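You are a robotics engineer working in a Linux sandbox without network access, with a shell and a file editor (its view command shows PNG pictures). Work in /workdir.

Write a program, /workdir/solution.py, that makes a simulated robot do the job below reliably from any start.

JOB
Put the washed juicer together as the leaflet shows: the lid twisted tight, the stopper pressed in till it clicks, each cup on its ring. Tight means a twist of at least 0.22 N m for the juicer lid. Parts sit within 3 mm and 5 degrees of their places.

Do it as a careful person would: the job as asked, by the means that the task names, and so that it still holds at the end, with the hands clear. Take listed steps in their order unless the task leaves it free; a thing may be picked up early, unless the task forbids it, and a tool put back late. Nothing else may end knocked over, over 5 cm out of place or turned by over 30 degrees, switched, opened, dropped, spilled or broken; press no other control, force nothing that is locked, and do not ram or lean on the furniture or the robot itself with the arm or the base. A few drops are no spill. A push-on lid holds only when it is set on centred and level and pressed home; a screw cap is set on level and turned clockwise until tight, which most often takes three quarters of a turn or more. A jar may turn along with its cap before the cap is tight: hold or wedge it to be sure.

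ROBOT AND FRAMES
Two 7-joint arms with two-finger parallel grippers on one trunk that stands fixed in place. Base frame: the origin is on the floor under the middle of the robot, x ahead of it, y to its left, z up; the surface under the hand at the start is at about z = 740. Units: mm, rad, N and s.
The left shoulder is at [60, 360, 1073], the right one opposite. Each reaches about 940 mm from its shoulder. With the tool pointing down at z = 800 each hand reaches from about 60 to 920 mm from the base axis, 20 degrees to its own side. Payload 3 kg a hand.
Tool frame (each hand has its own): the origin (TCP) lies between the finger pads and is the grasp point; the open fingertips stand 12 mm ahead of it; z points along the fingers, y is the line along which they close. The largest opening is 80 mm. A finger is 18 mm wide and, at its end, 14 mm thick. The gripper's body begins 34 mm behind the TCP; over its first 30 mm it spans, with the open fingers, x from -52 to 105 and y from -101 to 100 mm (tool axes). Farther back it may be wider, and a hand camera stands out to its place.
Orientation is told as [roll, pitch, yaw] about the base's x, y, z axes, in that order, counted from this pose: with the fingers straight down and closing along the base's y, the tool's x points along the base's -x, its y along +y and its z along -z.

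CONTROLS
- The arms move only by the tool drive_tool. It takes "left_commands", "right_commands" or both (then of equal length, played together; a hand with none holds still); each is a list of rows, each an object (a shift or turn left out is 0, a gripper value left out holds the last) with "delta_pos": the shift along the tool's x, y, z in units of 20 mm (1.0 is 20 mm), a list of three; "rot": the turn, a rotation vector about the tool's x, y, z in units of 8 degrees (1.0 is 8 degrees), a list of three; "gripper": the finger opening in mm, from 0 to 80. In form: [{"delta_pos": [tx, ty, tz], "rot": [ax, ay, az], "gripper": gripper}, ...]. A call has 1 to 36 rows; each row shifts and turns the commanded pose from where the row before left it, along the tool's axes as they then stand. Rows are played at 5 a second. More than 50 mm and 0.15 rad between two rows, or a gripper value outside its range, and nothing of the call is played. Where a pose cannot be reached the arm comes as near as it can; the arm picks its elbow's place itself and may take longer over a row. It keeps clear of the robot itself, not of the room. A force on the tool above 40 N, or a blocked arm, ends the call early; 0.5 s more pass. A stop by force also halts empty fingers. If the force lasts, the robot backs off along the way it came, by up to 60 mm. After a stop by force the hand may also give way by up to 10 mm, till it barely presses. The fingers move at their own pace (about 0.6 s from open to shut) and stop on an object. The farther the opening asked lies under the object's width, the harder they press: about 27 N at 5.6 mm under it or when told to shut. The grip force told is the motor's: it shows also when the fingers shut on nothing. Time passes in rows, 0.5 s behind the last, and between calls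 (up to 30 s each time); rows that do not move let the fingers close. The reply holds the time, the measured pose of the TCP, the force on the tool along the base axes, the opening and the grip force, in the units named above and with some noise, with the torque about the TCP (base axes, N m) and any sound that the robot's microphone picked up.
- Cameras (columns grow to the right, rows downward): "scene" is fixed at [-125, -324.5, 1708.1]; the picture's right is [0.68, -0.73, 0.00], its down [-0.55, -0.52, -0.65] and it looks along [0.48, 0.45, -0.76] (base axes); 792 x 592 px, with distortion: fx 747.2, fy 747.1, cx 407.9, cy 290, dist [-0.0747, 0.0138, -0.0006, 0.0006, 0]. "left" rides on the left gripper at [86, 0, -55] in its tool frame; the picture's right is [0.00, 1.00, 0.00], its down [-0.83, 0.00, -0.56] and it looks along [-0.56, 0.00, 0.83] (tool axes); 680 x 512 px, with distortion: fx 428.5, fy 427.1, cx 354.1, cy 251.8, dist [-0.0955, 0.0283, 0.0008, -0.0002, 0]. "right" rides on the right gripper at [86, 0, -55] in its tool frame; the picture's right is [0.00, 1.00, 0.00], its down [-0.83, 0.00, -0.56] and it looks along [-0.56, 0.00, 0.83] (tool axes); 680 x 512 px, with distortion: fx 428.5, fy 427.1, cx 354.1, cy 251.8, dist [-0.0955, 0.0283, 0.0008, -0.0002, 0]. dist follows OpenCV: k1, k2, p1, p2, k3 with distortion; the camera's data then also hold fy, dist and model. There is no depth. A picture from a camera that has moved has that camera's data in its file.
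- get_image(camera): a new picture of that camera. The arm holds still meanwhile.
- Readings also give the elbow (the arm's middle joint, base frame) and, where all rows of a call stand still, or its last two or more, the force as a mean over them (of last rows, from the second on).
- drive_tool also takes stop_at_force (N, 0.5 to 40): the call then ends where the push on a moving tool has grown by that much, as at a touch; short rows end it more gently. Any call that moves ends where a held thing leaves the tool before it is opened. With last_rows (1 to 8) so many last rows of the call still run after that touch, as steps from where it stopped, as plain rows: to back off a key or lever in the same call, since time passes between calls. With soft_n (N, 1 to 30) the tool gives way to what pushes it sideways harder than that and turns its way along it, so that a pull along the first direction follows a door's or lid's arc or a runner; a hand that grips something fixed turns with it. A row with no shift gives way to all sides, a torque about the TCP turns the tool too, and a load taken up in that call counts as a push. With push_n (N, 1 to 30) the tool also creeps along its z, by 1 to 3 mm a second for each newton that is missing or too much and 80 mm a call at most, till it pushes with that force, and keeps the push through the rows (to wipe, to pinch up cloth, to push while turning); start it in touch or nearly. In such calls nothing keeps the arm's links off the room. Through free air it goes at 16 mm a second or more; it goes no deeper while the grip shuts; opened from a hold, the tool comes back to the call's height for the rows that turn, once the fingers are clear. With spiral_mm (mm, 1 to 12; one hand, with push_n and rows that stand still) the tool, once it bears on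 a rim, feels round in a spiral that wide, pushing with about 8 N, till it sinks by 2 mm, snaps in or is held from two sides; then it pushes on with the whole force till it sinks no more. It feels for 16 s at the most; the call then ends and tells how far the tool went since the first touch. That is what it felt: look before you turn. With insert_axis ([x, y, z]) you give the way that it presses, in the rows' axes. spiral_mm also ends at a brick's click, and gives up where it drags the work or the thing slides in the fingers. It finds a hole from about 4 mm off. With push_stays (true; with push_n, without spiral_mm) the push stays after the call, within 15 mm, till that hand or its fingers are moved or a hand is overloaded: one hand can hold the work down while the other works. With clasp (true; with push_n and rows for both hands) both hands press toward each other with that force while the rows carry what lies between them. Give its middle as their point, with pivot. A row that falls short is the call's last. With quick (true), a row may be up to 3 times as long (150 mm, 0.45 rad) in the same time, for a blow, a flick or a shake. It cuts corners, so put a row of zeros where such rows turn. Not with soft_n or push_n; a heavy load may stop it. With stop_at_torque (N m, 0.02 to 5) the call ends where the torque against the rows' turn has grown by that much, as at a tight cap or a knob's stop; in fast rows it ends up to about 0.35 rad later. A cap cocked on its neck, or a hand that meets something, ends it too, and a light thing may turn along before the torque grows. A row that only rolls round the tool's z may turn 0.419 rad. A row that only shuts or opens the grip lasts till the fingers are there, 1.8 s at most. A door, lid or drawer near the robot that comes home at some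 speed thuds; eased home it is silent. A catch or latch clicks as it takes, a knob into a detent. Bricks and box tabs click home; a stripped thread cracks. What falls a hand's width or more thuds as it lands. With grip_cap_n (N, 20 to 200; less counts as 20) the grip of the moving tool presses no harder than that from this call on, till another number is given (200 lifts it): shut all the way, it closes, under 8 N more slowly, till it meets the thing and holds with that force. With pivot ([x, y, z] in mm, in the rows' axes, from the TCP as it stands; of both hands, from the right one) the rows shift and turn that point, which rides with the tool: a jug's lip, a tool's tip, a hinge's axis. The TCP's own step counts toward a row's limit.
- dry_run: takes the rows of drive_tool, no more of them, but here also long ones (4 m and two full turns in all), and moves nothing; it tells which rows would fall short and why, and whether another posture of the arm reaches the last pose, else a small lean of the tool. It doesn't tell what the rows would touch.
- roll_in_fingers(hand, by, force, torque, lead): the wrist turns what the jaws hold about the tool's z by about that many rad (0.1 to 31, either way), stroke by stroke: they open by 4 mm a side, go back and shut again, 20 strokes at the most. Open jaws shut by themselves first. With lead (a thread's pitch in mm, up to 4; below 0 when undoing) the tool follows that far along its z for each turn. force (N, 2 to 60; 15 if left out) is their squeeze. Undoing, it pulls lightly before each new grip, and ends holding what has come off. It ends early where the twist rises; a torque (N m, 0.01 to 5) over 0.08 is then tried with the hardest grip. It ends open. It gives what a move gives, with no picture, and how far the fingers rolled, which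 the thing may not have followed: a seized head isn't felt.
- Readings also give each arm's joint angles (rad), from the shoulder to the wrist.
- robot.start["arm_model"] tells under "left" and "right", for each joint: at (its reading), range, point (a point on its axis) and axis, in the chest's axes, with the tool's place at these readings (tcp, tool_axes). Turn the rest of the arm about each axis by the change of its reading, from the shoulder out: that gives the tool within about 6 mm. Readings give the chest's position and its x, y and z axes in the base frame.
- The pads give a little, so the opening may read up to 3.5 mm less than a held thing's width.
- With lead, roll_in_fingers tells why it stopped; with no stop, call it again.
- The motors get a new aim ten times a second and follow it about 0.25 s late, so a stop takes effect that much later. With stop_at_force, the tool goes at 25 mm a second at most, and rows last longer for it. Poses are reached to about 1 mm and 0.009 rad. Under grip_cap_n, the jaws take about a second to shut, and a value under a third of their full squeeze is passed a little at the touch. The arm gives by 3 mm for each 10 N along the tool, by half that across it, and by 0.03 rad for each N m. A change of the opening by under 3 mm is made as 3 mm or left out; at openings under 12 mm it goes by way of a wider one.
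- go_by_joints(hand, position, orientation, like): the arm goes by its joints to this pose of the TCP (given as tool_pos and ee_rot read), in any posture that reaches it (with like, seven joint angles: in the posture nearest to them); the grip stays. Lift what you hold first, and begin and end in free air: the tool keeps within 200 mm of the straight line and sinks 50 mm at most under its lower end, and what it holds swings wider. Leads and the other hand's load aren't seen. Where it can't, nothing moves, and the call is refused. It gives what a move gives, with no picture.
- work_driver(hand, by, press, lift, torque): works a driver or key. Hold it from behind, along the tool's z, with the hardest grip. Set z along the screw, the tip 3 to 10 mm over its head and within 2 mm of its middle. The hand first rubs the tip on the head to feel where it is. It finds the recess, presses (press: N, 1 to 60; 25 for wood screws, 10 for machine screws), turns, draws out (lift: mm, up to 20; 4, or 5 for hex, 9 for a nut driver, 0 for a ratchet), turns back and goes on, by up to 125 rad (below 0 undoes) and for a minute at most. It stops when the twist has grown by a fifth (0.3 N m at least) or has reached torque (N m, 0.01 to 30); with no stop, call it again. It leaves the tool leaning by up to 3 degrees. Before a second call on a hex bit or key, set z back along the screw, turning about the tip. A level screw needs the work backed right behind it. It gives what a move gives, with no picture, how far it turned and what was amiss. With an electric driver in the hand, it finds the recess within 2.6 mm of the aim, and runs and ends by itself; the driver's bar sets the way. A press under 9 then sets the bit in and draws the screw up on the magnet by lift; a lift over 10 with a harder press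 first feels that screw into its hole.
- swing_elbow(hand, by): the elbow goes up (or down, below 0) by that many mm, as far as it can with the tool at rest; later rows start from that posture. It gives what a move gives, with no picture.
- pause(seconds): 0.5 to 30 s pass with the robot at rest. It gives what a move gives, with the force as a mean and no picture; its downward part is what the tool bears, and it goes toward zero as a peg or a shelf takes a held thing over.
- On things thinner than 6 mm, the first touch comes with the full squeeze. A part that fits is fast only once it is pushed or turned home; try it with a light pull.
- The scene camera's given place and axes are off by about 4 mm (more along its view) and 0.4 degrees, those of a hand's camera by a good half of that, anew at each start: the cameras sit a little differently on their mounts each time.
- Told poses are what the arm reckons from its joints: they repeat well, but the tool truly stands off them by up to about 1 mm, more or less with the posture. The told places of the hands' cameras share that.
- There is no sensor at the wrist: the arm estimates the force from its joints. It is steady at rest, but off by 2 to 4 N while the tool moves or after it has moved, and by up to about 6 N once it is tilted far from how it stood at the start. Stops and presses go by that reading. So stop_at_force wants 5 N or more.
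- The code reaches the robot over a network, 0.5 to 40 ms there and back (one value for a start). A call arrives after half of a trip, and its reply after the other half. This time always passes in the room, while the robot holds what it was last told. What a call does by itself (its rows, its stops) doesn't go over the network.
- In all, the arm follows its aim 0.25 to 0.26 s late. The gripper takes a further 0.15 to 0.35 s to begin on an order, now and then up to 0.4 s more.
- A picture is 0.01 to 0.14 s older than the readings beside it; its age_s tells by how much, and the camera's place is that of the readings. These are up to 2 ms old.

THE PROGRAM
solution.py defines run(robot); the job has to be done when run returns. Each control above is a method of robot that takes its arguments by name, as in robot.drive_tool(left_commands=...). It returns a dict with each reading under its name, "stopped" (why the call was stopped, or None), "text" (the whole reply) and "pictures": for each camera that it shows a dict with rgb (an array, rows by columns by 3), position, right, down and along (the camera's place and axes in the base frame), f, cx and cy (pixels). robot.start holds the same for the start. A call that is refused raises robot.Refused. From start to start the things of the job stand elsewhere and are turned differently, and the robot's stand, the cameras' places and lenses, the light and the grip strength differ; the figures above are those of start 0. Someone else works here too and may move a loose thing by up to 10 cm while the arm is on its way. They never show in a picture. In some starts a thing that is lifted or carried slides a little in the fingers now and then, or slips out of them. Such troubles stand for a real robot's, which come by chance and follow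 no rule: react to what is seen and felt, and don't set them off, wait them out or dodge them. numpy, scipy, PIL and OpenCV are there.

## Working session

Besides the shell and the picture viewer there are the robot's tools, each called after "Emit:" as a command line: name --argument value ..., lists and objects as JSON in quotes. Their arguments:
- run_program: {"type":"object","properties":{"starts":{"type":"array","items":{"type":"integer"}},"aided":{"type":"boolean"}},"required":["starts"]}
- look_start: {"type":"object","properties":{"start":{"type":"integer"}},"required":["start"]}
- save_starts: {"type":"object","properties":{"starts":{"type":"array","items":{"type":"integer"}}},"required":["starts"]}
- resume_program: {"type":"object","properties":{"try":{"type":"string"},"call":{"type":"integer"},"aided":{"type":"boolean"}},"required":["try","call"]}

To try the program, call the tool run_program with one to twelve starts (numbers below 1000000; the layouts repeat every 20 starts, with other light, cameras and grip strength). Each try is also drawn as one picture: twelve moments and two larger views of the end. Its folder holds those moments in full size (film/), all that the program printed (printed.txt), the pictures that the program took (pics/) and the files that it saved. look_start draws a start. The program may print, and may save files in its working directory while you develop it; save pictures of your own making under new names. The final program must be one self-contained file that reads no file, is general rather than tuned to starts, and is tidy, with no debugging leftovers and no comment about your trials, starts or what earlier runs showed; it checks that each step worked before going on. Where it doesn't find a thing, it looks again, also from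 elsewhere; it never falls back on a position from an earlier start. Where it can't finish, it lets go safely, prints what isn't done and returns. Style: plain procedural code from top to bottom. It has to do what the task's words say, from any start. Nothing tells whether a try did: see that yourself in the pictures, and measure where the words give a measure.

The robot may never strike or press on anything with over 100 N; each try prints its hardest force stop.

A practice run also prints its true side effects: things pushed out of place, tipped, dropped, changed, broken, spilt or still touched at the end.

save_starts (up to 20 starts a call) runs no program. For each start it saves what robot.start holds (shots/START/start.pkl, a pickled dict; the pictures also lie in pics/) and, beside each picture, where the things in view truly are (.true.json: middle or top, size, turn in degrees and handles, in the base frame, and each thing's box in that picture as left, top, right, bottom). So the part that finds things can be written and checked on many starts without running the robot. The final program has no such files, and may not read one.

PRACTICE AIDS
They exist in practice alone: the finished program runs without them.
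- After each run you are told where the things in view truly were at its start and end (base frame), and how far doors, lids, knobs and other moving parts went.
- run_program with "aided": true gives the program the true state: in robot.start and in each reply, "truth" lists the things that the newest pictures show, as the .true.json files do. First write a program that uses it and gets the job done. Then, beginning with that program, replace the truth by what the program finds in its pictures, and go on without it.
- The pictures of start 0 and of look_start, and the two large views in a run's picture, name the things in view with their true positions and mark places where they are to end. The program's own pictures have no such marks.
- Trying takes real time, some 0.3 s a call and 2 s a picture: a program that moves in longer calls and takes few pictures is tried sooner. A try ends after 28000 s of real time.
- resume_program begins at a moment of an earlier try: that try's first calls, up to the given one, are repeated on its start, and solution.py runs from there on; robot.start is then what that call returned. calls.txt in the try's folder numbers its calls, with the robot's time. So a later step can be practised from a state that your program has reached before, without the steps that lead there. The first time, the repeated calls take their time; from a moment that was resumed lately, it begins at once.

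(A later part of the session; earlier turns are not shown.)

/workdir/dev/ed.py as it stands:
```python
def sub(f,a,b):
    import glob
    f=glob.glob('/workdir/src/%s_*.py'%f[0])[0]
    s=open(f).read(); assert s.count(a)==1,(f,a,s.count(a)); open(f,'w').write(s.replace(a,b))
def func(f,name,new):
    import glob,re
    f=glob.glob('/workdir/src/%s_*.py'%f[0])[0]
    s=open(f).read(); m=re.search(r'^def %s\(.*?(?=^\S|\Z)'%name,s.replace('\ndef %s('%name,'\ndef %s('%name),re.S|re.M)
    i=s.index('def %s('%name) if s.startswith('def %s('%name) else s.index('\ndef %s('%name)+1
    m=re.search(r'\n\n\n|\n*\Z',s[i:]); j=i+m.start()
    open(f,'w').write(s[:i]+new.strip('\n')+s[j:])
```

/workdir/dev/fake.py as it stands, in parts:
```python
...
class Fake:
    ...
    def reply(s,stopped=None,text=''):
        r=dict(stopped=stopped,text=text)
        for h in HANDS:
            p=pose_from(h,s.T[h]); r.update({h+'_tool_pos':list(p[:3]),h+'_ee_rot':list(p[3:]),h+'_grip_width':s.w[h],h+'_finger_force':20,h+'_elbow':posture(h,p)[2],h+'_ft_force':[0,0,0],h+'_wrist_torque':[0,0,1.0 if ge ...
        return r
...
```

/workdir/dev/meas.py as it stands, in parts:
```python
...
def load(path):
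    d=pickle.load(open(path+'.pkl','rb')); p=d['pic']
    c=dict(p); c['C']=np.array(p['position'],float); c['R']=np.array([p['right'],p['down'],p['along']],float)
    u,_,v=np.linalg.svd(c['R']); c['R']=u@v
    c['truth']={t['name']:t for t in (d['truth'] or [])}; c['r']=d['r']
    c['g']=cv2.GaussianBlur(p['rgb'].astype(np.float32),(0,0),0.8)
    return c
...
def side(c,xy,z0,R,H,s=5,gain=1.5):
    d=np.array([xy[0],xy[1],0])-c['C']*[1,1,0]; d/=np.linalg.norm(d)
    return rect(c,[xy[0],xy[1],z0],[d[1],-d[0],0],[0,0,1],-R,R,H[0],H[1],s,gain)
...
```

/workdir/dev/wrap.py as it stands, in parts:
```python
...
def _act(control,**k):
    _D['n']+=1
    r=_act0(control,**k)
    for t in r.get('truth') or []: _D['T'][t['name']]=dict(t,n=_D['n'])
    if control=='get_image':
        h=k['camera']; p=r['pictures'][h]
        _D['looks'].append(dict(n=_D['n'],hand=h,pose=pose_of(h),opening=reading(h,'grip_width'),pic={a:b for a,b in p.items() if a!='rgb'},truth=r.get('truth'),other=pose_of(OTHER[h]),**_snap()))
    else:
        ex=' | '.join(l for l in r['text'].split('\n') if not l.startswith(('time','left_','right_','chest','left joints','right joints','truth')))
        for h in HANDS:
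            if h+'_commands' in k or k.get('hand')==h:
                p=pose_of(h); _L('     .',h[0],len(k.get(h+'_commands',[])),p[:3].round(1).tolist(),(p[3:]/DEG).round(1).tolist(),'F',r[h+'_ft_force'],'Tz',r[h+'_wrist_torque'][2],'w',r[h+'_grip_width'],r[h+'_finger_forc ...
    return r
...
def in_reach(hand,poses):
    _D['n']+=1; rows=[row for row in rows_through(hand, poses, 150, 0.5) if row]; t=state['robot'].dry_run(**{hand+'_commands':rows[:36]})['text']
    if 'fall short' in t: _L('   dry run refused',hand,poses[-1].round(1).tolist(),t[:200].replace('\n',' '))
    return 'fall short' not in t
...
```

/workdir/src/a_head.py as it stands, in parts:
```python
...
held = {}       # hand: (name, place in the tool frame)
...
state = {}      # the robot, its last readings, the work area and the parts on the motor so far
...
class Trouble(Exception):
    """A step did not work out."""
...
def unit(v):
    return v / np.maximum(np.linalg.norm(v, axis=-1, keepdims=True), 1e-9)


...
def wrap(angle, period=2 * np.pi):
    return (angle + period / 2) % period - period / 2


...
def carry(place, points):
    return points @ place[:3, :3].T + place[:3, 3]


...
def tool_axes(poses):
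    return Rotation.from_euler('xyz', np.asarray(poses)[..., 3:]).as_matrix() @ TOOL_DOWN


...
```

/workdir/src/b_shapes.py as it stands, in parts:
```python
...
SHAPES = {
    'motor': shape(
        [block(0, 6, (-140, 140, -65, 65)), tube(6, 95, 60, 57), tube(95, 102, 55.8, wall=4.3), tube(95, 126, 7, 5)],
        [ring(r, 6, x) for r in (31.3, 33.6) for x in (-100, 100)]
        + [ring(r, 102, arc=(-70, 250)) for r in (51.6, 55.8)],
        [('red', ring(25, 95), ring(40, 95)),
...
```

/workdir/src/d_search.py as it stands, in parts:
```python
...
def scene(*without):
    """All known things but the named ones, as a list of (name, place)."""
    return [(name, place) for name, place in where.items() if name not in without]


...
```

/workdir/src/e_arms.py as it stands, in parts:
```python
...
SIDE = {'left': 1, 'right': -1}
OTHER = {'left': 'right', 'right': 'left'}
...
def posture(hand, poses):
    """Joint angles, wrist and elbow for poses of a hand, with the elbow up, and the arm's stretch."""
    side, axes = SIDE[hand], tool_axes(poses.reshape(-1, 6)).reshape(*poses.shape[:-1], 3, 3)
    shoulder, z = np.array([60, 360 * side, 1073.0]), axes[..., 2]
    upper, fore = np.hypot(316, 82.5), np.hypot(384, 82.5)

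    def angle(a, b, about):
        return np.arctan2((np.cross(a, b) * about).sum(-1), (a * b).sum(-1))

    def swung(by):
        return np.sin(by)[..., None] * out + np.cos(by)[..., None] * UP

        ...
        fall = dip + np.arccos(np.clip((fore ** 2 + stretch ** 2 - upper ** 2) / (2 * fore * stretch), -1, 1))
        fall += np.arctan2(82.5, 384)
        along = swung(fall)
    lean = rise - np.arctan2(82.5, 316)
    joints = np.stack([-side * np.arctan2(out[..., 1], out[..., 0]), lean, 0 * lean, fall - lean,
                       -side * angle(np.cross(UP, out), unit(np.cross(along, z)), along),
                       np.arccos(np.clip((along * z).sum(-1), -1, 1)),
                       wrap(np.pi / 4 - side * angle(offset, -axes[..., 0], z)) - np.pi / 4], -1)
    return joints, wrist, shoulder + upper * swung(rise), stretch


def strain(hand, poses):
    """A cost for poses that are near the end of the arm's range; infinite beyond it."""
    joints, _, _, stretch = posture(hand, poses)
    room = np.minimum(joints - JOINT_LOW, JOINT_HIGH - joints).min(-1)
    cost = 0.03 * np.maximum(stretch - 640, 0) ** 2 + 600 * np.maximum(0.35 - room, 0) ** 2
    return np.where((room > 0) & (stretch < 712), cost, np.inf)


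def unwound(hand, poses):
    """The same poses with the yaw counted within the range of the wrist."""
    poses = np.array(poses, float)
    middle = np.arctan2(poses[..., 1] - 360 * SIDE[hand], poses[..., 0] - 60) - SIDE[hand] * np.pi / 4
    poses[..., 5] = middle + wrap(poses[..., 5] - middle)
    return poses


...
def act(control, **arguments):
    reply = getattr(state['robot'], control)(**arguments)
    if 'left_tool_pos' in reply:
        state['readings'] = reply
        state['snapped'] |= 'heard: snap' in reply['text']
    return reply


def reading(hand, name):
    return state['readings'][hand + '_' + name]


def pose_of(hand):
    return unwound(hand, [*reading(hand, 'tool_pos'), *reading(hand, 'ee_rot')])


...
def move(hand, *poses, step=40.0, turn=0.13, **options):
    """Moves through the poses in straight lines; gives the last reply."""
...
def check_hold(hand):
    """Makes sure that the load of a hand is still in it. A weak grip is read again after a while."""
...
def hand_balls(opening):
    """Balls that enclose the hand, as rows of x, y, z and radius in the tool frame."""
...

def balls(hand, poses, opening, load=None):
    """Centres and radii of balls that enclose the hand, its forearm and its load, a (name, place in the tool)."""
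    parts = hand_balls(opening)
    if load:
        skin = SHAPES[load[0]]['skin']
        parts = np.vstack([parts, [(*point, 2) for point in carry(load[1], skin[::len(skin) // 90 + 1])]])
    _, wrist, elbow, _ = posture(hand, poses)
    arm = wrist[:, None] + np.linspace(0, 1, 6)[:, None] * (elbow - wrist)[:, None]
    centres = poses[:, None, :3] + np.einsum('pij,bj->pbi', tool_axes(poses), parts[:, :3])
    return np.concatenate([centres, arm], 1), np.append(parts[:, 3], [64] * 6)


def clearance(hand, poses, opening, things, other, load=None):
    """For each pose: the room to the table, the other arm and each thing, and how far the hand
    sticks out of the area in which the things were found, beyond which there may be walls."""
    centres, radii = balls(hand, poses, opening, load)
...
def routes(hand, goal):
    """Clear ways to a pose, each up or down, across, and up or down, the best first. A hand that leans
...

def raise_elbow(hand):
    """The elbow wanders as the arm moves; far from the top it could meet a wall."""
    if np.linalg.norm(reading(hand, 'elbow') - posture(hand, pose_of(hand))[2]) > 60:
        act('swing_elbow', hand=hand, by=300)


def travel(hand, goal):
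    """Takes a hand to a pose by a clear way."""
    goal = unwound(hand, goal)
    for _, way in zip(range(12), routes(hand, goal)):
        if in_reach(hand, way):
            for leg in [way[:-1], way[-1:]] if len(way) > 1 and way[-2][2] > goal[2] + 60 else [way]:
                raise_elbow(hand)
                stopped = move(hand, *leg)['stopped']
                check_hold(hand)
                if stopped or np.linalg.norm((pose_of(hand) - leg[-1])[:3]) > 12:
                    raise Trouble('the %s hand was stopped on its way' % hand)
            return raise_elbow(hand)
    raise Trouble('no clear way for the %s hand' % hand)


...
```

```bash
cd /workdir/dev; cat > _e.py <<'EOF'
from ed import *
sub('e','''    """Joint angles, wrist and elbow for poses of a hand, with the elbow up, and the arm's stretch."""''',
'''    """For poses of a hand, with the elbow up: joint angles, wrist, elbow, the arm's stretch and the forearm's axis."""''')
sub('e',"shoulder + upper * swung(rise), stretch\n","shoulder + upper * swung(rise), stretch, along\n")
sub('e',"    joints, _, _, stretch = posture(hand, poses)\n","    joints, _, _, stretch, _ = posture(hand, poses)\n")
func('e','balls','''
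def balls(hand, poses, opening, load=None):
    """Centres and radii of balls that enclose the hand, its load, a (name, place in the tool), and the
    forearm, which reaches the wrist by a plate on its inner side."""
    parts, axes = hand_balls(opening), tool_axes(poses)
    if load:
        skin = SHAPES[load[0]]['skin']
        parts = np.vstack([parts, [(*point, 2) for point in carry(load[1], skin[::len(skin) // 90 + 1])]])
    _, wrist, elbow, _, along = posture(hand, poses)
    inward = SIDE[hand] * unit(np.cross(axes[..., 2], along))
    arm = [wrist + share * (elbow - wrist) for share in np.linspace(0, 1, 6)]
    arm += [wrist - back * along + out * inward for back, out in ((0, 85), (70, 85), (140, 75), (210, 50))]
    centres = poses[:, None, :3] + np.einsum('pij,bj->pbi', axes, parts[:, :3])
    return np.concatenate([centres, np.stack(arm, 1)], 1), np.append(parts[:, 3], [64] * 6 + [48, 42, 42, 48])
''')
func('e','raise_elbow','''
def untwist(hand):
    """As an arm moves, its first and third joints wind up against each other and its elbow leans out,
    to where there may be a wall. This turns them back, if the hand is in free air."""
    pose, before = pose_of(hand), np.inf
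    room = clearance(hand, pose[None], reading(hand, 'grip_width'), scene(), pose_of(OTHER[hand]), held.get(hand))[0]
    for _ in range(4 if room.min() > 20 else 0):
        joints = np.array(reading(hand, 'joint angles'))
        winding = joints[2] - 0.58 * posture(hand, pose)[0][0] - 0.1
        if not 0.25 < abs(winding) < before - 0.05:
            return
        before, joints[:3] = abs(winding), joints[:3] + np.clip(winding, -0.6, 0.6) * np.array([1, 0, -1])
        try:
            act('go_by_joints', hand=hand, position=pose[:3].tolist(), orientation=wrap(pose[3:]).tolist(), like=joints.tolist())
        except state['robot'].Refused:
            return
        check_hold(hand)
''')
func('e','travel','''
def travel(hand, goal):
    """Takes a hand to a pose by a clear way."""
    for _, way in zip(range(12), routes(hand, unwound(hand, goal))):
        if in_reach(hand, way):
            for corner in way:
                stopped = move(hand, corner)['stopped']
                check_hold(hand)
                if stopped or np.linalg.norm((pose_of(hand) - corner)[:3]) > 12:
                    raise Trouble('the %s hand was stopped on its way' % hand)
                untwist(hand)
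            return
    raise Trouble('no clear way for the %s hand' % hand)
''')
EOF
python _e.py
python - <<'EOF'
s=open('wrap.py').read()
s=s.replace("""'el',round(np.linalg.norm(r[h+'_elbow']-posture(h,p)[2])),""","""'el',round(np.linalg.norm(r[h+'_elbow']-posture(h,p)[2])),'ey',round(r[h+'_elbow'][1]),'q13',np.round(r[h+'_joint angles'][0:3:2],2).tolist(),'J' if control=='go_by_joints' else '',""")
open('wrap.py','w').write(s)
s=open('fake.py').read()
s=s.replace("h+'_elbow':posture(h,p)[2],","h+'_elbow':posture(h,p)[2],h+'_joint angles':[0,0,0.58*posture(h,p)[0][0]+0.1,0,0,0,0],")
open('fake.py','w').write(s)
EOF
export OMP_NUM_THREADS=1 OPENBLAS_NUM_THREADS=1
(python fake.py 20 21 22 23 24 25 26 27 28 29 > /tmp/f1.txt 2>&1 &) ; python fake.py 30 31 32 33 34 35 36 37 38 39 > /tmp/f2.txt 2>&1; sleep 20; cat /tmp/f1.txt /tmp/f2.txt
```

```text
20 bow:l6 sea:l53 cag:l83 str:l26 aug:l74 lid:l22 RELAY( gat:l12 ->[542, -75]) gat:r19 sto:l104 hop:r6 pus:l18 pul:r35 jui:l39 [The juicer is put together.] l0/280 r0/270 rows 1350 9s
21 bow:l5 sea:l68 cag:l72 str:l32 aug:l73 lid:r6 RELAY( gat:l5 ->[382, -88]) gat:r45 sto:l139 hop:r26 pus:l24 pul:r35 jui:l38 [The juicer is put together.] l0/270 r0/280 rows 1405 9s
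22 bow:l9 sea:l294 cag:l10 str:l12 aug:l24 lid:r6 RELAY( gat:r16 ->[631, -166]) gat:r11 sto:l73 hop:r12 pus:r13 pul:r41 jui:l43 [The juicer is put together.] l0/269 r4/280 rows 1437 9s
23 bow:l7 sea:r67 cag:l49 str:l30 aug:r45 lid:r46 gat:r20 RELAY( sto:l53 ->[597, 270]) sto:l22 hop:r9 pus:r18 pul:r38 jui:l38 [The juicer is put together.] l0/280 r0/270 rows 1355 8s
24 bow:l6 sea:l73 cag:l17 str:l24 aug:r44 lid:r6 RELAY( gat:l16 ->[383, -100]) gat:r30 sto:r23 hop:r7 pus:r32 pul:r35 jui:l48 [The juicer is put together.] l0/280 r0/270 rows 1430 9s
25 RELAY( gat:r374 ->[492, -202]) bow:l5 sea:r79 cag:l9 str:l18 aug:l24 lid:r6 gat:r33 sto:l32 hop:r7 pus:r38 pul:r36 jui:l35 [The juicer is put together.] l0/270 r0/270 rows 1445 9s
26 RELAY( gat:r10 ->[470, 218]) bow:l9 sea:r154 cag:r22 str:l52 aug:r50 lid:r6 gat:r101 sto:l31 hop:r39 pus:r45 pul:r35 jui:l38 [The juicer is put together.] l0/270 r0/270 rows 1468 11s
27 bow:l9 sea:l65 cag:r50 str:l34 RELAY( aug:r94 ->[341, -116]) aug:l49 lid:r6 RELAY( gat:r39 ->[341, -56]) gat:r38 RELAY( sto:l297 ->[581, 264]) sto:l23 hop:r19 pus:r25 pul:r35 jui:l38 [The juicer is put together.] l0/280 r0/270 rows 1574 16s
28 bow:l10 sea:l79 cag:l12 str:l37 aug:l27 lid:r6 gat:r89 sto:l25 hop:r8 pus:l49 pul:r35 jui:l36 [The juicer is put together.] l0/270 r25/270 rows 1329 10s
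29 bow:l31 sea:l47 cag:l9 str:l20 aug:l47 lid:r6 gat:r101 sto:l19 hop:r48 pus:l145 pul:r40 jui:l41 [The juicer is put together.] l0/280 r68/270 rows 1406 11s
30 RELAY( gat:r321 ->[451, 234]) bow:l9 sea:r78 cag:l77 str:l79 aug:l39 lid:r12 gat:r141 sto:l34 hop:l52 pus:r20 pul:r38 jui:l38 [The juicer is put together.] l0/270 r0/270 rows 1488 9s
31 bow:l9 sea:r67 cag:l50 str:l55 aug:r71 lid:r6 RELAY( gat:l161 ->[410, 167]) gat:r62 sto:l42 hop:r9 pus:r15 pul:r35 jui:l38 [The juicer is put together.] l0/270 r0/270 rows 1418 9s
32 RELAY( bow:l1659 ->[792, 399]) bow:l8 sea:l53 cag:l10 str:l22 RELAY( aug:r22 ->[512, -21]) aug:l23 RELAY( lid:r9 ->[532, 139]) lid:l6 gat:r36 RELAY( sto:r15 ->[612, -21]) sto:l13 RELAY( hop:r6 ->[512, -41]) hop:l6 pus:l55 pul:r50 jui:l47 [The juicer is put together.] l0/270 r- rows 1774 17s
33 RELAY( sto:r32 ->[625, -203]) bow:l9 sea:r170 cag:l23 str:l64 aug:r35 lid:r9 gat:r80 sto:r21 hop:r25 pus:r7 pul:r37 jui:l35 [The juicer is put together.] l0/270 r0/270 rows 1511 10s
34 bow:l6 sea:l70 cag:l37 str:l25 aug:r38 lid:r6 RELAY( gat:l24 ->[439, -112]) gat:r28 sto:l25 hop:r7 pus:r37 pul:r37 jui:l80 [The juicer is put together.] l0/280 r0/270 rows 1415 9s
35 bow:l16 sea:r38 cag:l79 str:l33 aug:r73 lid:r12 RELAY( gat:r21 ->[481, -179]) gat:r36 sto:l40 hop:r15 pus:l12 pul:r35 jui:l43 [The juicer is put together.] l0/270 r0/270 rows 1490 9s
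36 bow:l7 sea:r95 cag:l21 str:l7 aug:r40 lid:r6 gat:r35 sto:l60 hop:r22 pus:r19 pul:r36 jui:l35 [The juicer is put together.] l0/270 r0/270 rows 1352 9s
37 bow:l13 sea:l88 cag:l9 str:l18 aug:r47 lid:r6 RELAY( gat:r16 ->[472, -121]) gat:l39 sto:r106 hop:r50 pus:r7 pul:r36 RELAY( jui:l23 ->[472, -121]) jui:r39 [The juicer is put together.] l0/280 r0/270 rows 1503 13s
38 bow:l10 sea:l46 cag:l40 str:r30 aug:r27 lid:r6 gat:r32 sto:l51 hop:r9 pus:r34 pul:r35 jui:l41 [The juicer is put together.] l0/269 r0/270 rows 1295 9s
39 bow:l14 sea:l91 cag:l29 str:l76 aug:r70 lid:r6 RELAY( gat:r53 ->[492, -188]) gat:r24 sto:l19 hop:r11 pus:l10 pul:r38 jui:l39 [The juicer is put together.] l0/270 r0/270 rows 1394 10s
```

```bash
cd /workdir; ls runs | tail -15; awk '$1>=660 && $1<=735' runs/028_start66/log.txt | cut -c1-190
```

```text
022_start57
023_start44
024_start57
025_start57
026_start57
028_start61
028_start63
028_start66
028_start67
028_start69
028_start70
028_start71
028_start85
029_start60
030_start60
 660  889.2 travel left
 662  891.8      . l 9 [470.4, 237.6, 940.0] [0.0, 22.1, -0.0] F [1.5, 1.5, -0.3] Tz 0.15 w 80.1 0.0 el 14 stops so far: 1, the hardest at 40 N
 663  891.8 travel left
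 665  894.0      . l 7 [475.9, 224.5, 940.2] [-0.3, 22.3, 45.0] F [0.6, -0.2, -1.2] Tz 0.06 w 80.1 0.0 el 3 stops so far: 1, the hardest at 40 N
 666  894.0    search juice cup q 0.47 [486.3, 240.9] ERR [0.3, 1.9, -0.7] yaw 0.0 truetilt 0 age 0
 666  894.0    fallen juice cup q 0.31 tilt 176 ERR [2.7, 0.8, -2.0] yaw 0.0 truetilt 0 age 0 spots [[488.0, 244.0], [448.0, 68.0], [456.0, 140.0], [448.0, 104.0]] cpu 8
 666  894.0 take juice cup ('left', (63, 59, 0, 0), 55, 0, 0)
 666  894.0 reach_for juice cup left
 666  894.0 travel left
 668  905.2      . l 8 [547.9, 240.2, 940.2] [0.2, 54.8, 0.1] F [2.0, -0.2, -2.3] Tz 0.26 w 80.1 0.0 el 96 stops so far: 1, the hardest at 40 N
 669  906.4      . l 0 [547.8, 240.4, 940.6] [0.1, 54.8, 0.1] F [1.1, 0.2, -1.0] Tz 0.24 w 80.1 0.0 el 54 left hand out of reach, approached as far as the arm can: row 1 | stops so far: 1, t
 670  907.5      . l 3 [547.0, 240.5, 845.7] [0.2, 55.1, 0.1] F [1.1, 1.3, -0.7] Tz 0.2 w 80.1 0.0 el 58 stops so far: 1, the hardest at 40 N
 671  907.5    fit juice cup q 0.57 moved [-1.7, -0.4, 2.3] yaw 0.0 tilt 0.0 ERR [-1.4, 1.5, 1.6] yaw 0.0 truetilt 0 age 0
 672  909.5      . l 3 [522.5, 241.5, 827.4] [0.2, 55.0, -0.0] F [2.1, 0.5, -1.2] Tz 0.36 w 80.1 0.1 el 62 stops so far: 1, the hardest at 40 N
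 673  912.1      . l 10 [484.3, 239.9, 803.1] [0.1, 55.0, -0.1] F [1.9, 0.1, 0.6] Tz 0.2 w 80.1 0.0 el 67 stops so far: 1, the hardest at 40 N
 674  912.1    fit juice cup q 0.42 moved [0.6, 1.6, -0.2] yaw 0.0 tilt 0.0 ERR [-0.8, 3.1, -0.9] yaw 0.0 truetilt 0 age 0
 675  913.1      . l 1 [485.6, 242.3, 801.8] [0.1, 55.0, 0.4] F [2.0, -0.4, -0.7] Tz 0.23 w 80.1 0.0 el 66 stops so far: 1, the hardest at 40 N
 676  913.9      . l 1 [485.2, 242.2, 802.1] [0.1, 55.1, -0.1] F [1.0, 0.9, -0.3] Tz 0.28 w 80.1 0.1 el 66 stops so far: 1, the hardest at 40 N
 677  915.8      . l 3 [485.2, 242.2, 802.2] [0.2, 55.1, 0.0] F [1.1, 0.5, -0.3] Tz 0.25 w 58.0 37.3 el 66 stops so far: 1, the hardest at 40 N
 678  916.9      . l 3 [484.6, 241.4, 833.0] [-0.4, 55.0, -0.2] F [2.9, -0.1, -0.8] Tz 0.05 w 58.0 36.5 el 64 stops so far: 1, the hardest at 40 N
 678  916.9 travel left
 680  918.4      . l 0 [485.4, 242.0, 832.4] [-0.4, 55.0, -0.2] F [2.1, -0.9, -1.0] Tz 0.05 w 58.0 36.4 el 36 left hand out of reach, approached as far as the arm can: row 1 | stops so far: 
 681  922.0      . l 15 [542.0, 139.2, 943.0] [0.2, 55.0, 75.8] F [1.0, 0.4, -1.2] Tz 0.07 w 58.0 36.8 el 16 stops so far: 1, the hardest at 40 N
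 682  923.1      . l 3 [543.2, 139.1, 840.1] [0.0, 55.0, 75.6] F [-0.6, -0.3, -0.8] Tz 0.04 w 58.0 36.7 el 30 stops so far: 1, the hardest at 40 N
 682  923.1 line_up left juice cup
 683  923.1    fit juice cup q 0.76 moved [-0.9, 0.0, 3.1] yaw 0.0 tilt 1.1 ERR [-1.7, -2.4, 2.3] yaw 0.0 truetilt 0 age 0
 683  923.1    fit motor q 0.29 moved [-3.5, -2.4, 1.9] yaw 0.3 tilt 0.0 ERR [-1.7, -1.7, 1.9] yaw -0.2 truetilt 0 age 0
 683  923.1 lower left juice cup
 684  924.2      . l 1 [539.1, 137.3, 835.8] [-0.3, 56.1, 75.3] F [1.1, 0.8, -0.6] Tz -0.02 w 58.0 37.3 el 31 stops so far: 1, the hardest at 40 N
 685  924.9      . l 1 [539.8, 137.6, 835.2] [0.7, 55.9, 76.1] F [0.2, 0.8, -0.5] Tz 0.07 w 58.0 37.0 el 31 stops so far: 1, the hardest at 40 N
 686  926.7      . l 6 [539.8, 137.5, 810.5] [0.6, 55.9, 76.0] F [0.4, -0.1, -0.1] Tz 0.1 w 58.0 37.0 el 35 stops so far: 1, the hardest at 40 N
 687  929.6      . l 12 [525.9, 84.4, 809.9] [0.1, 56.3, 75.2] F [0.4, 0.7, -1.2] Tz 0.14 w 58.0 36.5 el 43 stops so far: 1, the hardest at 40 N
 687  929.6 line_up left juice cup
 688  929.6    fit juice cup q 0.52 moved [0.0, 0.3, 0.4] yaw -0.0 tilt 0.3 ERR [-2.1, -2.2, 2.6] yaw 0.0 truetilt 2 age 0
 688  929.6    fit motor q 0.31 moved [-1.3, 0.8, 0.0] yaw -0.1 tilt 0.0 ERR [-3.0, -0.9, 0.0] yaw -0.3 truetilt 0 age 0
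 689  930.7      . l 1 [524.8, 85.2, 809.8] [0.2, 56.3, 75.8] F [0.9, 0.8, -1.4] Tz 0.1 w 58.0 37.1 el 43 stops so far: 1, the hardest at 40 N
 690  931.4      . l 1 [524.4, 84.0, 809.8] [1.1, 56.1, 76.6] F [1.3, 0.0, -1.1] Tz 0.09 w 58.0 37.2 el 44 stops so far: 1, the hardest at 40 N
 691  932.5      . l 3 [524.4, 84.1, 809.8] [1.1, 56.1, 76.5] F [0.6, -0.3, -0.5] Tz 0.1 w 58.0 36.9 el 43 stops so far: 1, the hardest at 40 N | stopped in row 3 (left hand): the force on t
 692  933.5      . l 3 [524.6, 84.1, 809.8] [0.2, 56.2, 75.3] F [0.7, 0.1, 0.3] Tz 0.11 w 58.0 36.5 el 44 stops so far: 1, the hardest at 40 N | stopped in row 2 (left hand): the force on th
 693  934.2      . l 1 [524.6, 84.0, 809.8] [0.2, 56.2, 75.3] F [0.9, 0.1, 0.3] Tz 0.11 w 58.0 36.6 el 44 stops so far: 1, the hardest at 40 N
 693  934.2 line_up left juice cup
 694  934.2    fit juice cup q 0.44 moved [-0.0, -0.1, 0.1] yaw 0.0 tilt 0.2 ERR [-2.5, -2.7, 2.6] yaw 0.0 truetilt 1 age 0
 694  934.2    fit motor q 0.20 moved [0.0, -0.2, 0.1] yaw -0.1 tilt 0.0 ERR [-3.0, -1.1, 0.1] yaw -0.3 truetilt 0 age 0
 695  935.3      . l 1 [524.8, 85.1, 809.7] [0.0, 55.7, 75.6] F [-0.2, 0.1, -1.2] Tz 0.23 w 58.0 37.2 el 43 stops so far: 1, the hardest at 40 N
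 696  936.0      . l 1 [524.7, 84.4, 809.7] [0.2, 56.1, 75.8] F [0.9, -0.6, 0.2] Tz 0.08 w 58.0 36.4 el 44 stops so far: 1, the hardest at 40 N
 697  937.0      . l 3 [524.8, 84.5, 809.6] [0.3, 56.1, 75.9] F [2.2, -0.3, -0.6] Tz 0.05 w 58.0 37.1 el 44 stops so far: 1, the hardest at 40 N | stopped in row 2 (left hand): the force on 
 698  938.1      . l 3 [524.8, 84.5, 809.6] [0.3, 56.1, 75.9] F [1.6, 0.5, -0.2] Tz 0.05 w 58.0 36.9 el 44 stops so far: 1, the hardest at 40 N | stopped in row 3 (left hand): the force on t
 699  938.8      . l 1 [524.9, 84.5, 809.6] [0.3, 56.1, 75.9] F [1.7, 0.4, -0.3] Tz 0.05 w 58.0 37.4 el 44 stops so far: 1, the hardest at 40 N
 699  938.8 line_up left juice cup
 700  938.8    fit juice cup q 0.47 moved [-0.0, 0.1, 0.0] yaw 0.0 tilt 0.1 ERR [-2.1, -2.1, 3.4] yaw 0.0 truetilt 1 age 0
 700  938.8    fit motor q 0.18 moved [0.1, 0.0, 0.0] yaw -0.0 tilt 0.0 ERR [-2.8, -0.9, 0.0] yaw -0.3 truetilt 0 age 0
 701  939.9      . l 1 [524.5, 83.6, 809.5] [0.9, 55.9, 75.9] F [1.8, 0.4, -0.6] Tz 0.07 w 58.0 36.4 el 43 stops so far: 1, the hardest at 40 N
 702  940.6      . l 1 [524.2, 83.5, 809.5] [0.1, 56.1, 75.8] F [0.8, 1.1, -0.4] Tz 0.12 w 58.0 37.0 el 43 stops so far: 1, the hardest at 40 N
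 703  941.7      . l 3 [524.2, 83.6, 809.5] [0.1, 56.0, 75.7] F [0.3, 0.9, -0.3] Tz 0.17 w 58.0 36.8 el 43 stops so far: 1, the hardest at 40 N | stopped in row 2 (left hand): the force on t
 704  942.7      . l 3 [524.3, 83.6, 809.5] [0.1, 56.0, 75.7] F [2.1, 0.3, 0.2] Tz 0.03 w 58.0 37.0 el 43 stops so far: 1, the hardest at 40 N | stopped in row 2 (left hand): the force on th
 705  943.4      . l 1 [524.3, 83.6, 809.5] [0.1, 56.0, 75.7] F [2.2, 0.1, 0.1] Tz 0.01 w 58.0 36.8 el 43 stops so far: 1, the hardest at 40 N
 705  943.4 line_up left juice cup
 706  943.4    fit juice cup q 0.37 moved [-0.0, -0.1, 0.0] yaw -0.0 tilt 0.1 ERR [-2.7, -2.0, 3.3] yaw 0.0 truetilt 1 age 0
 706  943.4    fit motor q 0.19 moved [-0.1, -0.1, 0.0] yaw -0.0 tilt 0.0 ERR [-3.1, -1.1, 0.0] yaw -0.3 truetilt 0 age 0
 707  944.5      . l 1 [526.5, 85.1, 809.7] [0.0, 56.1, 75.7] F [1.2, 0.1, 0.4] Tz 0.06 w 58.0 37.0 el 43 stops so far: 1, the hardest at 40 N
 708  945.3      . l 1 [525.9, 83.7, 809.6] [0.8, 55.9, 75.9] F [2.2, 0.1, -0.7] Tz -0.03 w 58.0 36.8 el 43 stops so far: 1, the hardest at 40 N
 709  946.3      . l 3 [525.8, 83.4, 809.6] [0.8, 55.9, 75.9] F [0.5, -0.1, 0.9] Tz 0.14 w 58.0 37.0 el 43 stops so far: 1, the hardest at 40 N | stopped in row 2 (left hand): the force on t
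 710  947.3      . l 3 [525.8, 83.6, 809.6] [0.8, 55.9, 75.8] F [0.3, -1.2, 0.3] Tz 0.14 w 58.0 36.9 el 43 stops so far: 1, the hardest at 40 N | stopped in row 2 (left hand): the force on t
 711  948.0      . l 1 [525.8, 83.6, 809.6] [0.8, 55.9, 75.8] F [0.5, -1.2, 0.3] Tz 0.14 w 58.0 36.8 el 43 stops so far: 1, the hardest at 40 N
 711  948.0 line_up left juice cup
 712  948.0    fit juice cup q 0.42 moved [0.0, 0.1, -0.0] yaw 0.0 tilt 0.3 ERR [-2.4, -1.9, 3.4] yaw 0.0 truetilt 1 age 0
 712  948.0    fit motor q 0.31 moved [0.3, -0.2, 0.2] yaw -0.0 tilt 0.0 ERR [-2.7, -1.1, 0.2] yaw -0.3 truetilt 0 age 0
 713  949.0      . l 1 [525.0, 85.2, 809.4] [0.1, 56.0, 75.7] F [0.9, -1.0, 0.3] Tz -0.04 w 58.0 36.7 el 43 stops so far: 1, the hardest at 40 N
 714  949.8      . l 1 [525.1, 85.2, 809.4] [0.1, 56.0, 75.7] F [0.9, -0.8, 0.4] Tz -0.04 w 58.0 36.5 el 43 stops so far: 1, the hardest at 40 N
 715  950.8      . l 3 [525.6, 85.7, 809.5] [0.0, 56.0, 75.7] F [0.4, -0.6, -0.9] Tz -0.02 w 58.0 36.6 el 43 stops so far: 1, the hardest at 40 N | stopped in row 2 (left hand): the force on
 716  951.8      . l 3 [525.6, 85.6, 809.5] [0.0, 56.0, 75.7] F [-1.4, -2.1, 0.1] Tz 0.11 w 58.0 36.5 el 44 stops so far: 1, the hardest at 40 N | stopped in row 2 (left hand): the force on 
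 717  952.5      . l 1 [525.7, 85.6, 809.5] [0.0, 56.0, 75.7] F [-1.3, -2.3, -0.1] Tz 0.1 w 58.0 37.0 el 44 stops so far: 1, the hardest at 40 N
 717  952.5 line_up left juice cup
 718  952.5    fit juice cup q 0.59 moved [-0.0, -0.0, 0.0] yaw -0.0 tilt 0.2 ERR [-2.3, -2.0, 3.3] yaw 0.0 truetilt 1 age 0
 718  952.5    fit motor q 0.21 moved [-0.1, 0.2, -0.1] yaw -0.1 tilt 0.0 ERR [-2.8, -0.9, -0.1] yaw -0.4 truetilt 0 age 0
 719  953.6      . l 1 [524.0, 84.7, 809.5] [1.1, 56.2, 76.6] F [-1.0, -0.1, -1.4] Tz 0.17 w 58.0 36.7 el 44 stops so far: 1, the hardest at 40 N
 720  954.4      . l 1 [523.8, 84.5, 809.4] [0.0, 55.9, 75.2] F [-0.4, -0.1, -2.9] Tz 0.18 w 58.0 37.0 el 43 stops so far: 1, the hardest at 40 N
 721  955.4      . l 3 [524.0, 84.4, 809.3] [0.0, 55.8, 75.2] F [-1.5, 0.7, -0.5] Tz 0.31 w 58.0 36.4 el 43 stops so far: 1, the hardest at 40 N | stopped in row 2 (left hand): the force on 
 722  956.5      . l 3 [524.1, 84.5, 809.2] [0.4, 55.9, 75.8] F [-0.2, 0.0, -0.7] Tz 0.14 w 58.0 36.8 el 43 stops so far: 1, the hardest at 40 N | stopped in row 3 (left hand): the force on 
 723  957.2      . l 1 [524.2, 84.5, 809.2] [0.4, 55.9, 75.8] F [-0.2, -0.1, -1.3] Tz 0.13 w 58.0 37.2 el 43 stops so far: 1, the hardest at 40 N
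 723  957.2 line_up left juice cup
 724  957.2    fit juice cup q 0.42 moved [-0.0, -0.0, 0.0] yaw -0.0 tilt 0.1 ERR [-2.9, -2.0, 3.0] yaw 0.0 truetilt 0 age 0
 724  957.2    fit motor q 0.17 moved [-0.4, 0.4, 0.2] yaw -0.1 tilt 0.0 ERR [-3.0, -0.7, 0.2] yaw -0.4 truetilt 0 age 0
 725  958.4      . l 1 [525.4, 84.0, 810.2] [0.6, 56.3, 76.0] F [1.0, -0.5, -2.2] Tz -0.07 w 58.0 37.0 el 43 stops so far: 1, the hardest at 40 N
 726  959.1      . l 1 [524.5, 82.7, 809.4] [0.4, 55.9, 75.8] F [0.7, -0.7, -1.6] Tz 0.02 w 58.0 37.1 el 44 stops so far: 1, the hardest at 40 N
 727  960.1      . l 3 [525.0, 83.3, 809.0] [0.4, 55.8, 75.9] F [-0.4, -0.7, -0.6] Tz 0.06 w 58.0 37.2 el 44 stops so far: 1, the hardest at 40 N | stopped in row 3 (left hand): the force on
 728  961.2      . l 3 [525.0, 83.2, 809.0] [0.4, 55.8, 75.9] F [0.0, -0.5, 0.1] Tz 0.04 w 58.0 36.9 el 44 stops so far: 1, the hardest at 40 N | stopped in row 3 (left hand): the force on t
 729  962.0      . l 1 [525.0, 83.2, 809.0] [0.4, 55.8, 75.8] F [0.0, -0.4, 0.0] Tz 0.05 w 58.0 37.0 el 44 stops so far: 1, the hardest at 40 N
 729  962.0 !!! lower the juice cup does not go on to its seat
 730  965.9      . l 7 [537.9, 136.4, 835.9] [-0.4, 56.0, 75.2] F [2.2, -0.3, -3.7] Tz -0.01 w 58.0 36.7 el 32 stops so far: 1, the hardest at 40 N
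 730  965.9 recover
 731  968.9      . l 5 [537.3, 136.8, 895.5] [-0.3, 56.0, 75.3] F [1.4, 0.1, -1.7] Tz -0.12 w 58.0 37.5 el 23 stops so far: 1, the hardest at 40 N
 731  968.9 set_aside left
 731  968.9 travel left
 733  972.6      . l 13 [431.1, 238.0, 925.4] [0.3, 55.9, 0.1] F [2.1, -1.7, -1.5] Tz -0.06 w 58.0 36.5 el 25 stops so far: 1, the hardest at 40 N
 734  973.8      . l 3 [429.4, 236.8, 843.9] [0.2, 56.1, 0.0] F [2.7, -0.9, -0.4] Tz 0.17 w 58.0 36.7 el 34 stops so far: 1, the hardest at 40 N
 735  973.8    fit juice cup q 0.75 moved [0.8, -0.1, 0.0] yaw 0.0 tilt 0.6 ERR [-2.1, 1.6, 2.7] yaw 0.0 truetilt 1 age 0
```

```bash
cd /workdir; for s in 61 63 85; do echo "=== $s"; grep -nE '===== |!!!| take |set_aside|move_on_table|fallen|search gate' runs/028_start$s/log.txt | awk '/DROPPED/{f=1} f' | cut -c1-170 | head -40; done
```

```text
=== 61
360: 267  367.9 !!! DROPPED gate
361: 268  369.9 !!! move_on_table the gate is not in the left hand
372: 279  380.7    search gate q 0.78 [404.0, 329.5] ERR [0.0, -0.5, -0.5] yaw 0.5 truetilt 180 age 0
373: 279  380.7    fallen gate q 0.50 tilt 90 ERR [1.3, -1.4, -0.3] yaw -0.4 truetilt 180 age 0 spots [[403.0, 333.0], [415.0, 321.0], [399.0, 349.0], [387.0, 337.0]] cpu
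381: 289  401.5    search gate q 0.81 [404.5, 329.7] ERR [0.5, -0.3, -1.5] yaw 0.3 truetilt 180 age 0
382: 289  401.5    fallen gate q 0.50 tilt 90 ERR [-0.1, 0.4, -0.4] yaw -0.2 truetilt 180 age 0 spots [[404.0, 329.0]] cpu 2
385: 289  401.5 move_on_table gate
386: 289  401.5 take gate ('left', (10, 27, 5, 0), -130, 0, 0)
400: 301  418.4 set_aside left
420: 321  451.1    search gate q 0.81 [441.3, 330.9] ERR [-0.7, -0.1, -0.1] yaw -0.2 truetilt 179 age 12
421: 321  451.1    fallen gate q 0.48 tilt 90 ERR [-0.7, 1.4, 1.0] yaw 1.0 truetilt 179 age 12 spots [[440.0, 330.0], [440.0, 346.0], [440.0, 314.0], [456.0, 330.0]] cpu 
429: 331  472.1    search gate q 0.82 [441.3, 330.9] ERR [-0.7, -0.1, -0.2] yaw 0.1 truetilt 179 age 22
430: 331  472.1    fallen gate q 0.49 tilt 91 ERR [-0.4, 1.0, 0.3] yaw 0.3 truetilt 179 age 22 spots [[441.0, 331.0]] cpu 2
433: 331  472.1 move_on_table gate
434: 331  472.1 take gate ('left', (10, 27, 5, 0), -125, 0, 0)
448: 343  490.1 set_aside left
449: 343  490.1 !!! set_aside no room on the table for the gate
452: 344  494.2 set_aside left
453: 344  494.2 !!! set_aside no room on the table for the gate
456: 345  498.4 set_aside left
457: 345  498.4 !!! set_aside no room on the table for the gate
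460: 346  502.5 set_aside left
461: 346  502.5 !!! set_aside no room on the table for the gate
464: 347  506.7 set_aside left
465: 347  506.7 !!! set_aside no room on the table for the gate
468: 348  510.9 set_aside left
469: 348  510.9 !!! set_aside no room on the table for the gate
472: 349  515.1 set_aside left
473: 349  515.1 !!! set_aside no room on the table for the gate
474: 349  515.1 ===== empty_hands cpu 161
475: 349  515.1 set_aside left
476: 349  515.1 !!! set_aside no room on the table for the gate
478: 349  515.1 set_aside left
479: 349  515.1 !!! set_aside no room on the table for the gate
481: 349  515.1 set_aside left
482: 349  515.1 !!! set_aside no room on the table for the gate
484: 349  515.1 set_aside left
485: 349  515.1 !!! set_aside no room on the table for the gate
487: 349  515.1 set_aside left
488: 349  515.1 !!! set_aside no room on the table for the gate
=== 63
394: 294  443.0 !!! DROPPED gate
395: 295  445.1 !!! move_on_table the gate is not in the right hand
406: 306  457.9    search gate q 0.17 [664.5, -78.9] ERR [-12.5, -8.9, 10.6] yaw -8.6 truetilt 90 age 0
407: 306  457.9    fallen gate q 0.65 tilt 90 ERR [-0.1, -0.2, -0.1] yaw -38.1 truetilt 90 age 0 spots [[672.0, -77.0], [672.0, -61.0], [688.0, -77.0], [656.0, -73.0]] cp
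415: 316  476.7    search gate q 0.24 [664.8, -65.9] ERR [-12.2, 4.1, 11.1] yaw -8.0 truetilt 90 age 0
416: 316  476.7    fallen gate q 0.64 tilt 90 ERR [0.2, 0.3, -0.4] yaw -20.3 truetilt 90 age 0 spots [[677.0, -70.0]] cpu 2
419: 316  476.7 move_on_table gate
420: 316  476.7 take gate ('right', (26.3, 27, 9, 0), -90, 0, 165)
433: 327  494.0 !!! take the gate is not as wide as it should be
444: 338  509.5    search gate q 0.30 [676.4, -66.9] ERR [-10.6, -0.9, 11.6] yaw 14.8 truetilt 90 age 0
445: 338  509.5    fallen gate q 0.59 tilt 92 ERR [0.1, -1.1, -0.0] yaw -47.4 truetilt 90 age 0 spots [[685.0, -75.0], [681.0, -59.0], [669.0, -71.0], [697.0, -63.0]] cpu
452: 347  530.4    search gate q 0.27 [675.7, -64.0] ERR [-11.3, 2.0, 11.0] yaw 14.4 truetilt 90 age 0
453: 347  530.4    fallen gate q 0.68 tilt 90 ERR [0.1, -0.6, -0.1] yaw -5.8 truetilt 90 age 0 spots [[687.0, -67.0]] cpu 2
456: 347  530.4 move_on_table gate
457: 347  530.4 !!! move_on_table no hand can get at the gate
460: 348  538.2 move_on_table gate
461: 348  538.2 !!! move_on_table no hand can get at the gate
464: 349  544.3 move_on_table gate
465: 349  544.3 !!! move_on_table no hand can get at the gate
468: 350  549.7 move_on_table gate
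469: 350  549.7 !!! move_on_table no hand can get at the gate
470: 350  549.7 ===== park left cpu 173
471: 350  549.7 ===== park right cpu 173
=== 85
78:  67   99.3 !!! DROPPED gate
79:  68  101.3 !!! move_on_table the gate is not in the right hand
90:  79  117.0    search gate q 0.14 [762.6, -74.6] ERR [-10.4, 22.4, 10.9] yaw 88.8 truetilt 90 age 0
91:  79  117.0    fallen gate q 0.59 tilt 91 ERR [0.0, -0.6, 0.1] yaw -21.5 truetilt 90 age 0 spots [[763.0, -99.0], [767.0, -83.0], [775.0, -111.0], [759.0, -115.0]] cpu
99:  89  139.8    search gate q 0.15 [762.9, -79.4] ERR [-10.1, 17.6, 11.8] yaw -87.4 truetilt 90 age 0
100:  89  139.8    fallen gate q 0.66 tilt 91 ERR [0.4, -0.1, -0.0] yaw 53.3 truetilt 90 age 0 spots [[773.0, -98.0]] cpu 2
103:  89  139.8 ===== make_room stopper cpu 112
104:  89  139.8 ===== make_room hopper cpu 112
105:  89  139.8 ===== make_room pusher cpu 112
106:  89  139.8 ===== make_room pulp cup cpu 113
107:  89  139.8 ===== make_room juice cup cpu 113
108:  89  139.8 ===== put_on bowl cpu 113
109:  89  139.8 take bowl ('left', (40, 3, 0, 48.25), 0, 1, 120)
146: 116  180.6 ===== put_on seal cpu 116
147: 116  180.6 take seal ('right', (8, 33.5, 10, 0), 0, 0, 0)
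186: 145  222.0 ===== press_seal cpu 118
198: 154  232.4 ===== put_on cage cpu 118
199: 154  232.4 take cage ('left', (51.5, 4, 9, 43.4), 0, 1, 0)
238: 183  272.3 ===== put_on strainer cpu 121
239: 183  272.3 take strainer ('left', (59.5, 3, 9, 37.8), 0, 1, 0)
276: 210  311.0 ===== put_on auger cpu 123
277: 210  311.0 take auger ('left', (66, 22, 6, 0), 0, 0, 0)
314: 237  344.4 ===== put_on lid cpu 125
315: 237  344.4 take lid ('right', (81, 49, 0, 0), 0, 0, 0)
354: 266  384.8 ===== tighten_lid cpu 128
381: 288  427.9 ===== put_on gate cpu 130
382: 288  427.9 move_on_table gate
383: 288  427.9 !!! move_on_table no hand can get at the gate
386: 289  434.6 move_on_table gate
387: 289  434.6 !!! move_on_table no hand can get at the gate
390: 290  440.2 move_on_table gate
391: 290  440.2 !!! move_on_table no hand can get at the gate
393: 290  440.2 move_on_table gate
394: 290  440.2 !!! move_on_table no hand can get at the gate
396: 290  440.2 move_on_table gate
397: 290  440.2 !!! move_on_table no hand can get at the gate
399: 290  440.2 move_on_table gate
400: 290  440.2 !!! move_on_table no hand can get at the gate
402: 290  440.2 move_on_table gate
403: 290  440.2 !!! move_on_table no hand can get at the gate
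```

```bash
cd /workdir/dev; cat t22.py; cat t19.py; cat rv.py
```

```text
from rv import *
r,n,name=sys.argv[1],int(sys.argv[2]),sys.argv[3]
lv(r,n); place=where[name]; print(carry(place,SHAPES[name]['middle']).round(1),'axis',place[:3,2].round(2),'foot',foot_of(name,place))
out=[]
for waist in GRIPS[name]['waists']:
    ways,tools=holds(name,place,waist,True)
    if not len(ways): continue
    sc=spare_costs(ways,tools,waist[1]); pc=pad_costs(name,tools,waist[1])
    for hand in HANDS:
        poses=pose_from(hand,place@tools); c=rate('take',hand,name,poses,waist[1]+WIDER,scene())
        out+=[(a+b+d+100*p[4]**2,np.round([a,b,d]).tolist(),hand,waist,w.tolist(),(p[3:]/DEG).round().tolist(),p[2].round(1)) for a,b,d,w,p in zip(c,sc,pc,ways,poses)]
for o in sorted(out,key=lambda o:o[0])[:2]: print(*o[1:])
for o in sorted([o for o in out if o[1][1]<700 and o[1][2]<1e9],key=lambda o:o[0])[:4]: print(' S',*o[1:])
for o in sorted([o for o in out if o[1][1]<700],key=lambda o:o[1][0]+o[1][1])[:3]: print(' P',*o[1:])
from fake2 import *
import fake2
src=open('t7.py').read(); exec(src[src.index('def explain'):src.index('def go')])
_tr=patch('travel',None)
def tr(h,goal):
    try: _tr(h,goal)
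    except Trouble:
        g=unwound(h,goal); print(explain(h,g).strip()); print('   joints',posture(h,pose_of(h))[0].round(2),posture(h,g)[0].round(2),'roll',(pose_of(h)[3]/DEG).round(),(g[3]/DEG).round()); raise SystemExit
G['travel']=tr
for name,seed in [a.split(':') for a in sys.argv[1:]]:
    LOG.clear(); scenario(name,int(seed))
    try: persist(put_on,name)
    except SystemExit: pass
    print(name,seed,LOG[:5])
"""views from a logged run"""
import vt
from vt import *
exec(''.join(open(f).read() for f in sorted(glob.glob('/workdir/src/[e-z]_*.py'))), vars(vt))
from vt import *
_C={}
def rundir(r): return glob.glob('/workdir/runs/%s*'%r)[0]
def dbg(r):
    if r not in _C: _C[r]=pickle.load(open(rundir(r)+'/dbg.pkl','rb'))
    return _C[r]
def restore(L):
    import copy
    where.clear(); where.update(copy.deepcopy(L['where'])); held.clear(); held.update(copy.deepcopy(L['held'])); mount.clear(); mount.update(L['mount']); state.update(copy.deepcopy(L['state']))
def lv(r,n):
    Ls=dbg(r)['looks']; k=[i for i,L in enumerate(Ls) if L['n']==n][0]; L=Ls[k]; restore(L); h=L['hand']
    state['readings']={}
    for hh,p in ((h,L['pose']),(OTHER[h],L['other'])): state['readings'].update({hh+'_tool_pos':list(p[:3]),hh+'_ee_rot':list(p[3:]),hh+'_grip_width':L['opening']})
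    fs=sorted(glob.glob(rundir(r)+'/pics/*.png'),key=lambda f:int(f.split('/')[-1].split('_')[0])); fs=fs[-len(Ls):]
    pic=dict(L['pic'],rgb=cv2.imread(fs[k])[:,:,::-1].copy())
    v=make_view(pic,h,tool_frame(L['pose']),L['opening']); v.update(pic=pic,truth=truths(L['truth'] or []),raw={t['name']:t for t in L['truth'] or []},name='%s:%d'%(r,n),n=n)
    return v
def show(v,name,size=460,place=None,**k):
    if place is None: place=v['tool']@held[v['hand']][1] if v['hand'] in held and held[v['hand']][0]==name else where[name]
    return draw(v,[(name,place)],surroundings(name),size,**k)
def plain(v,size=620):
    im=(255*(undist(v)/255.)**0.75).astype(np.uint8)[::-1,::-1,::-1]; im=cv2.resize(im,None,fx=size/680,fy=size/680); cv2.putText(im,v['name'],(3,14),0,0.5,(0,255,255),1); return im
```

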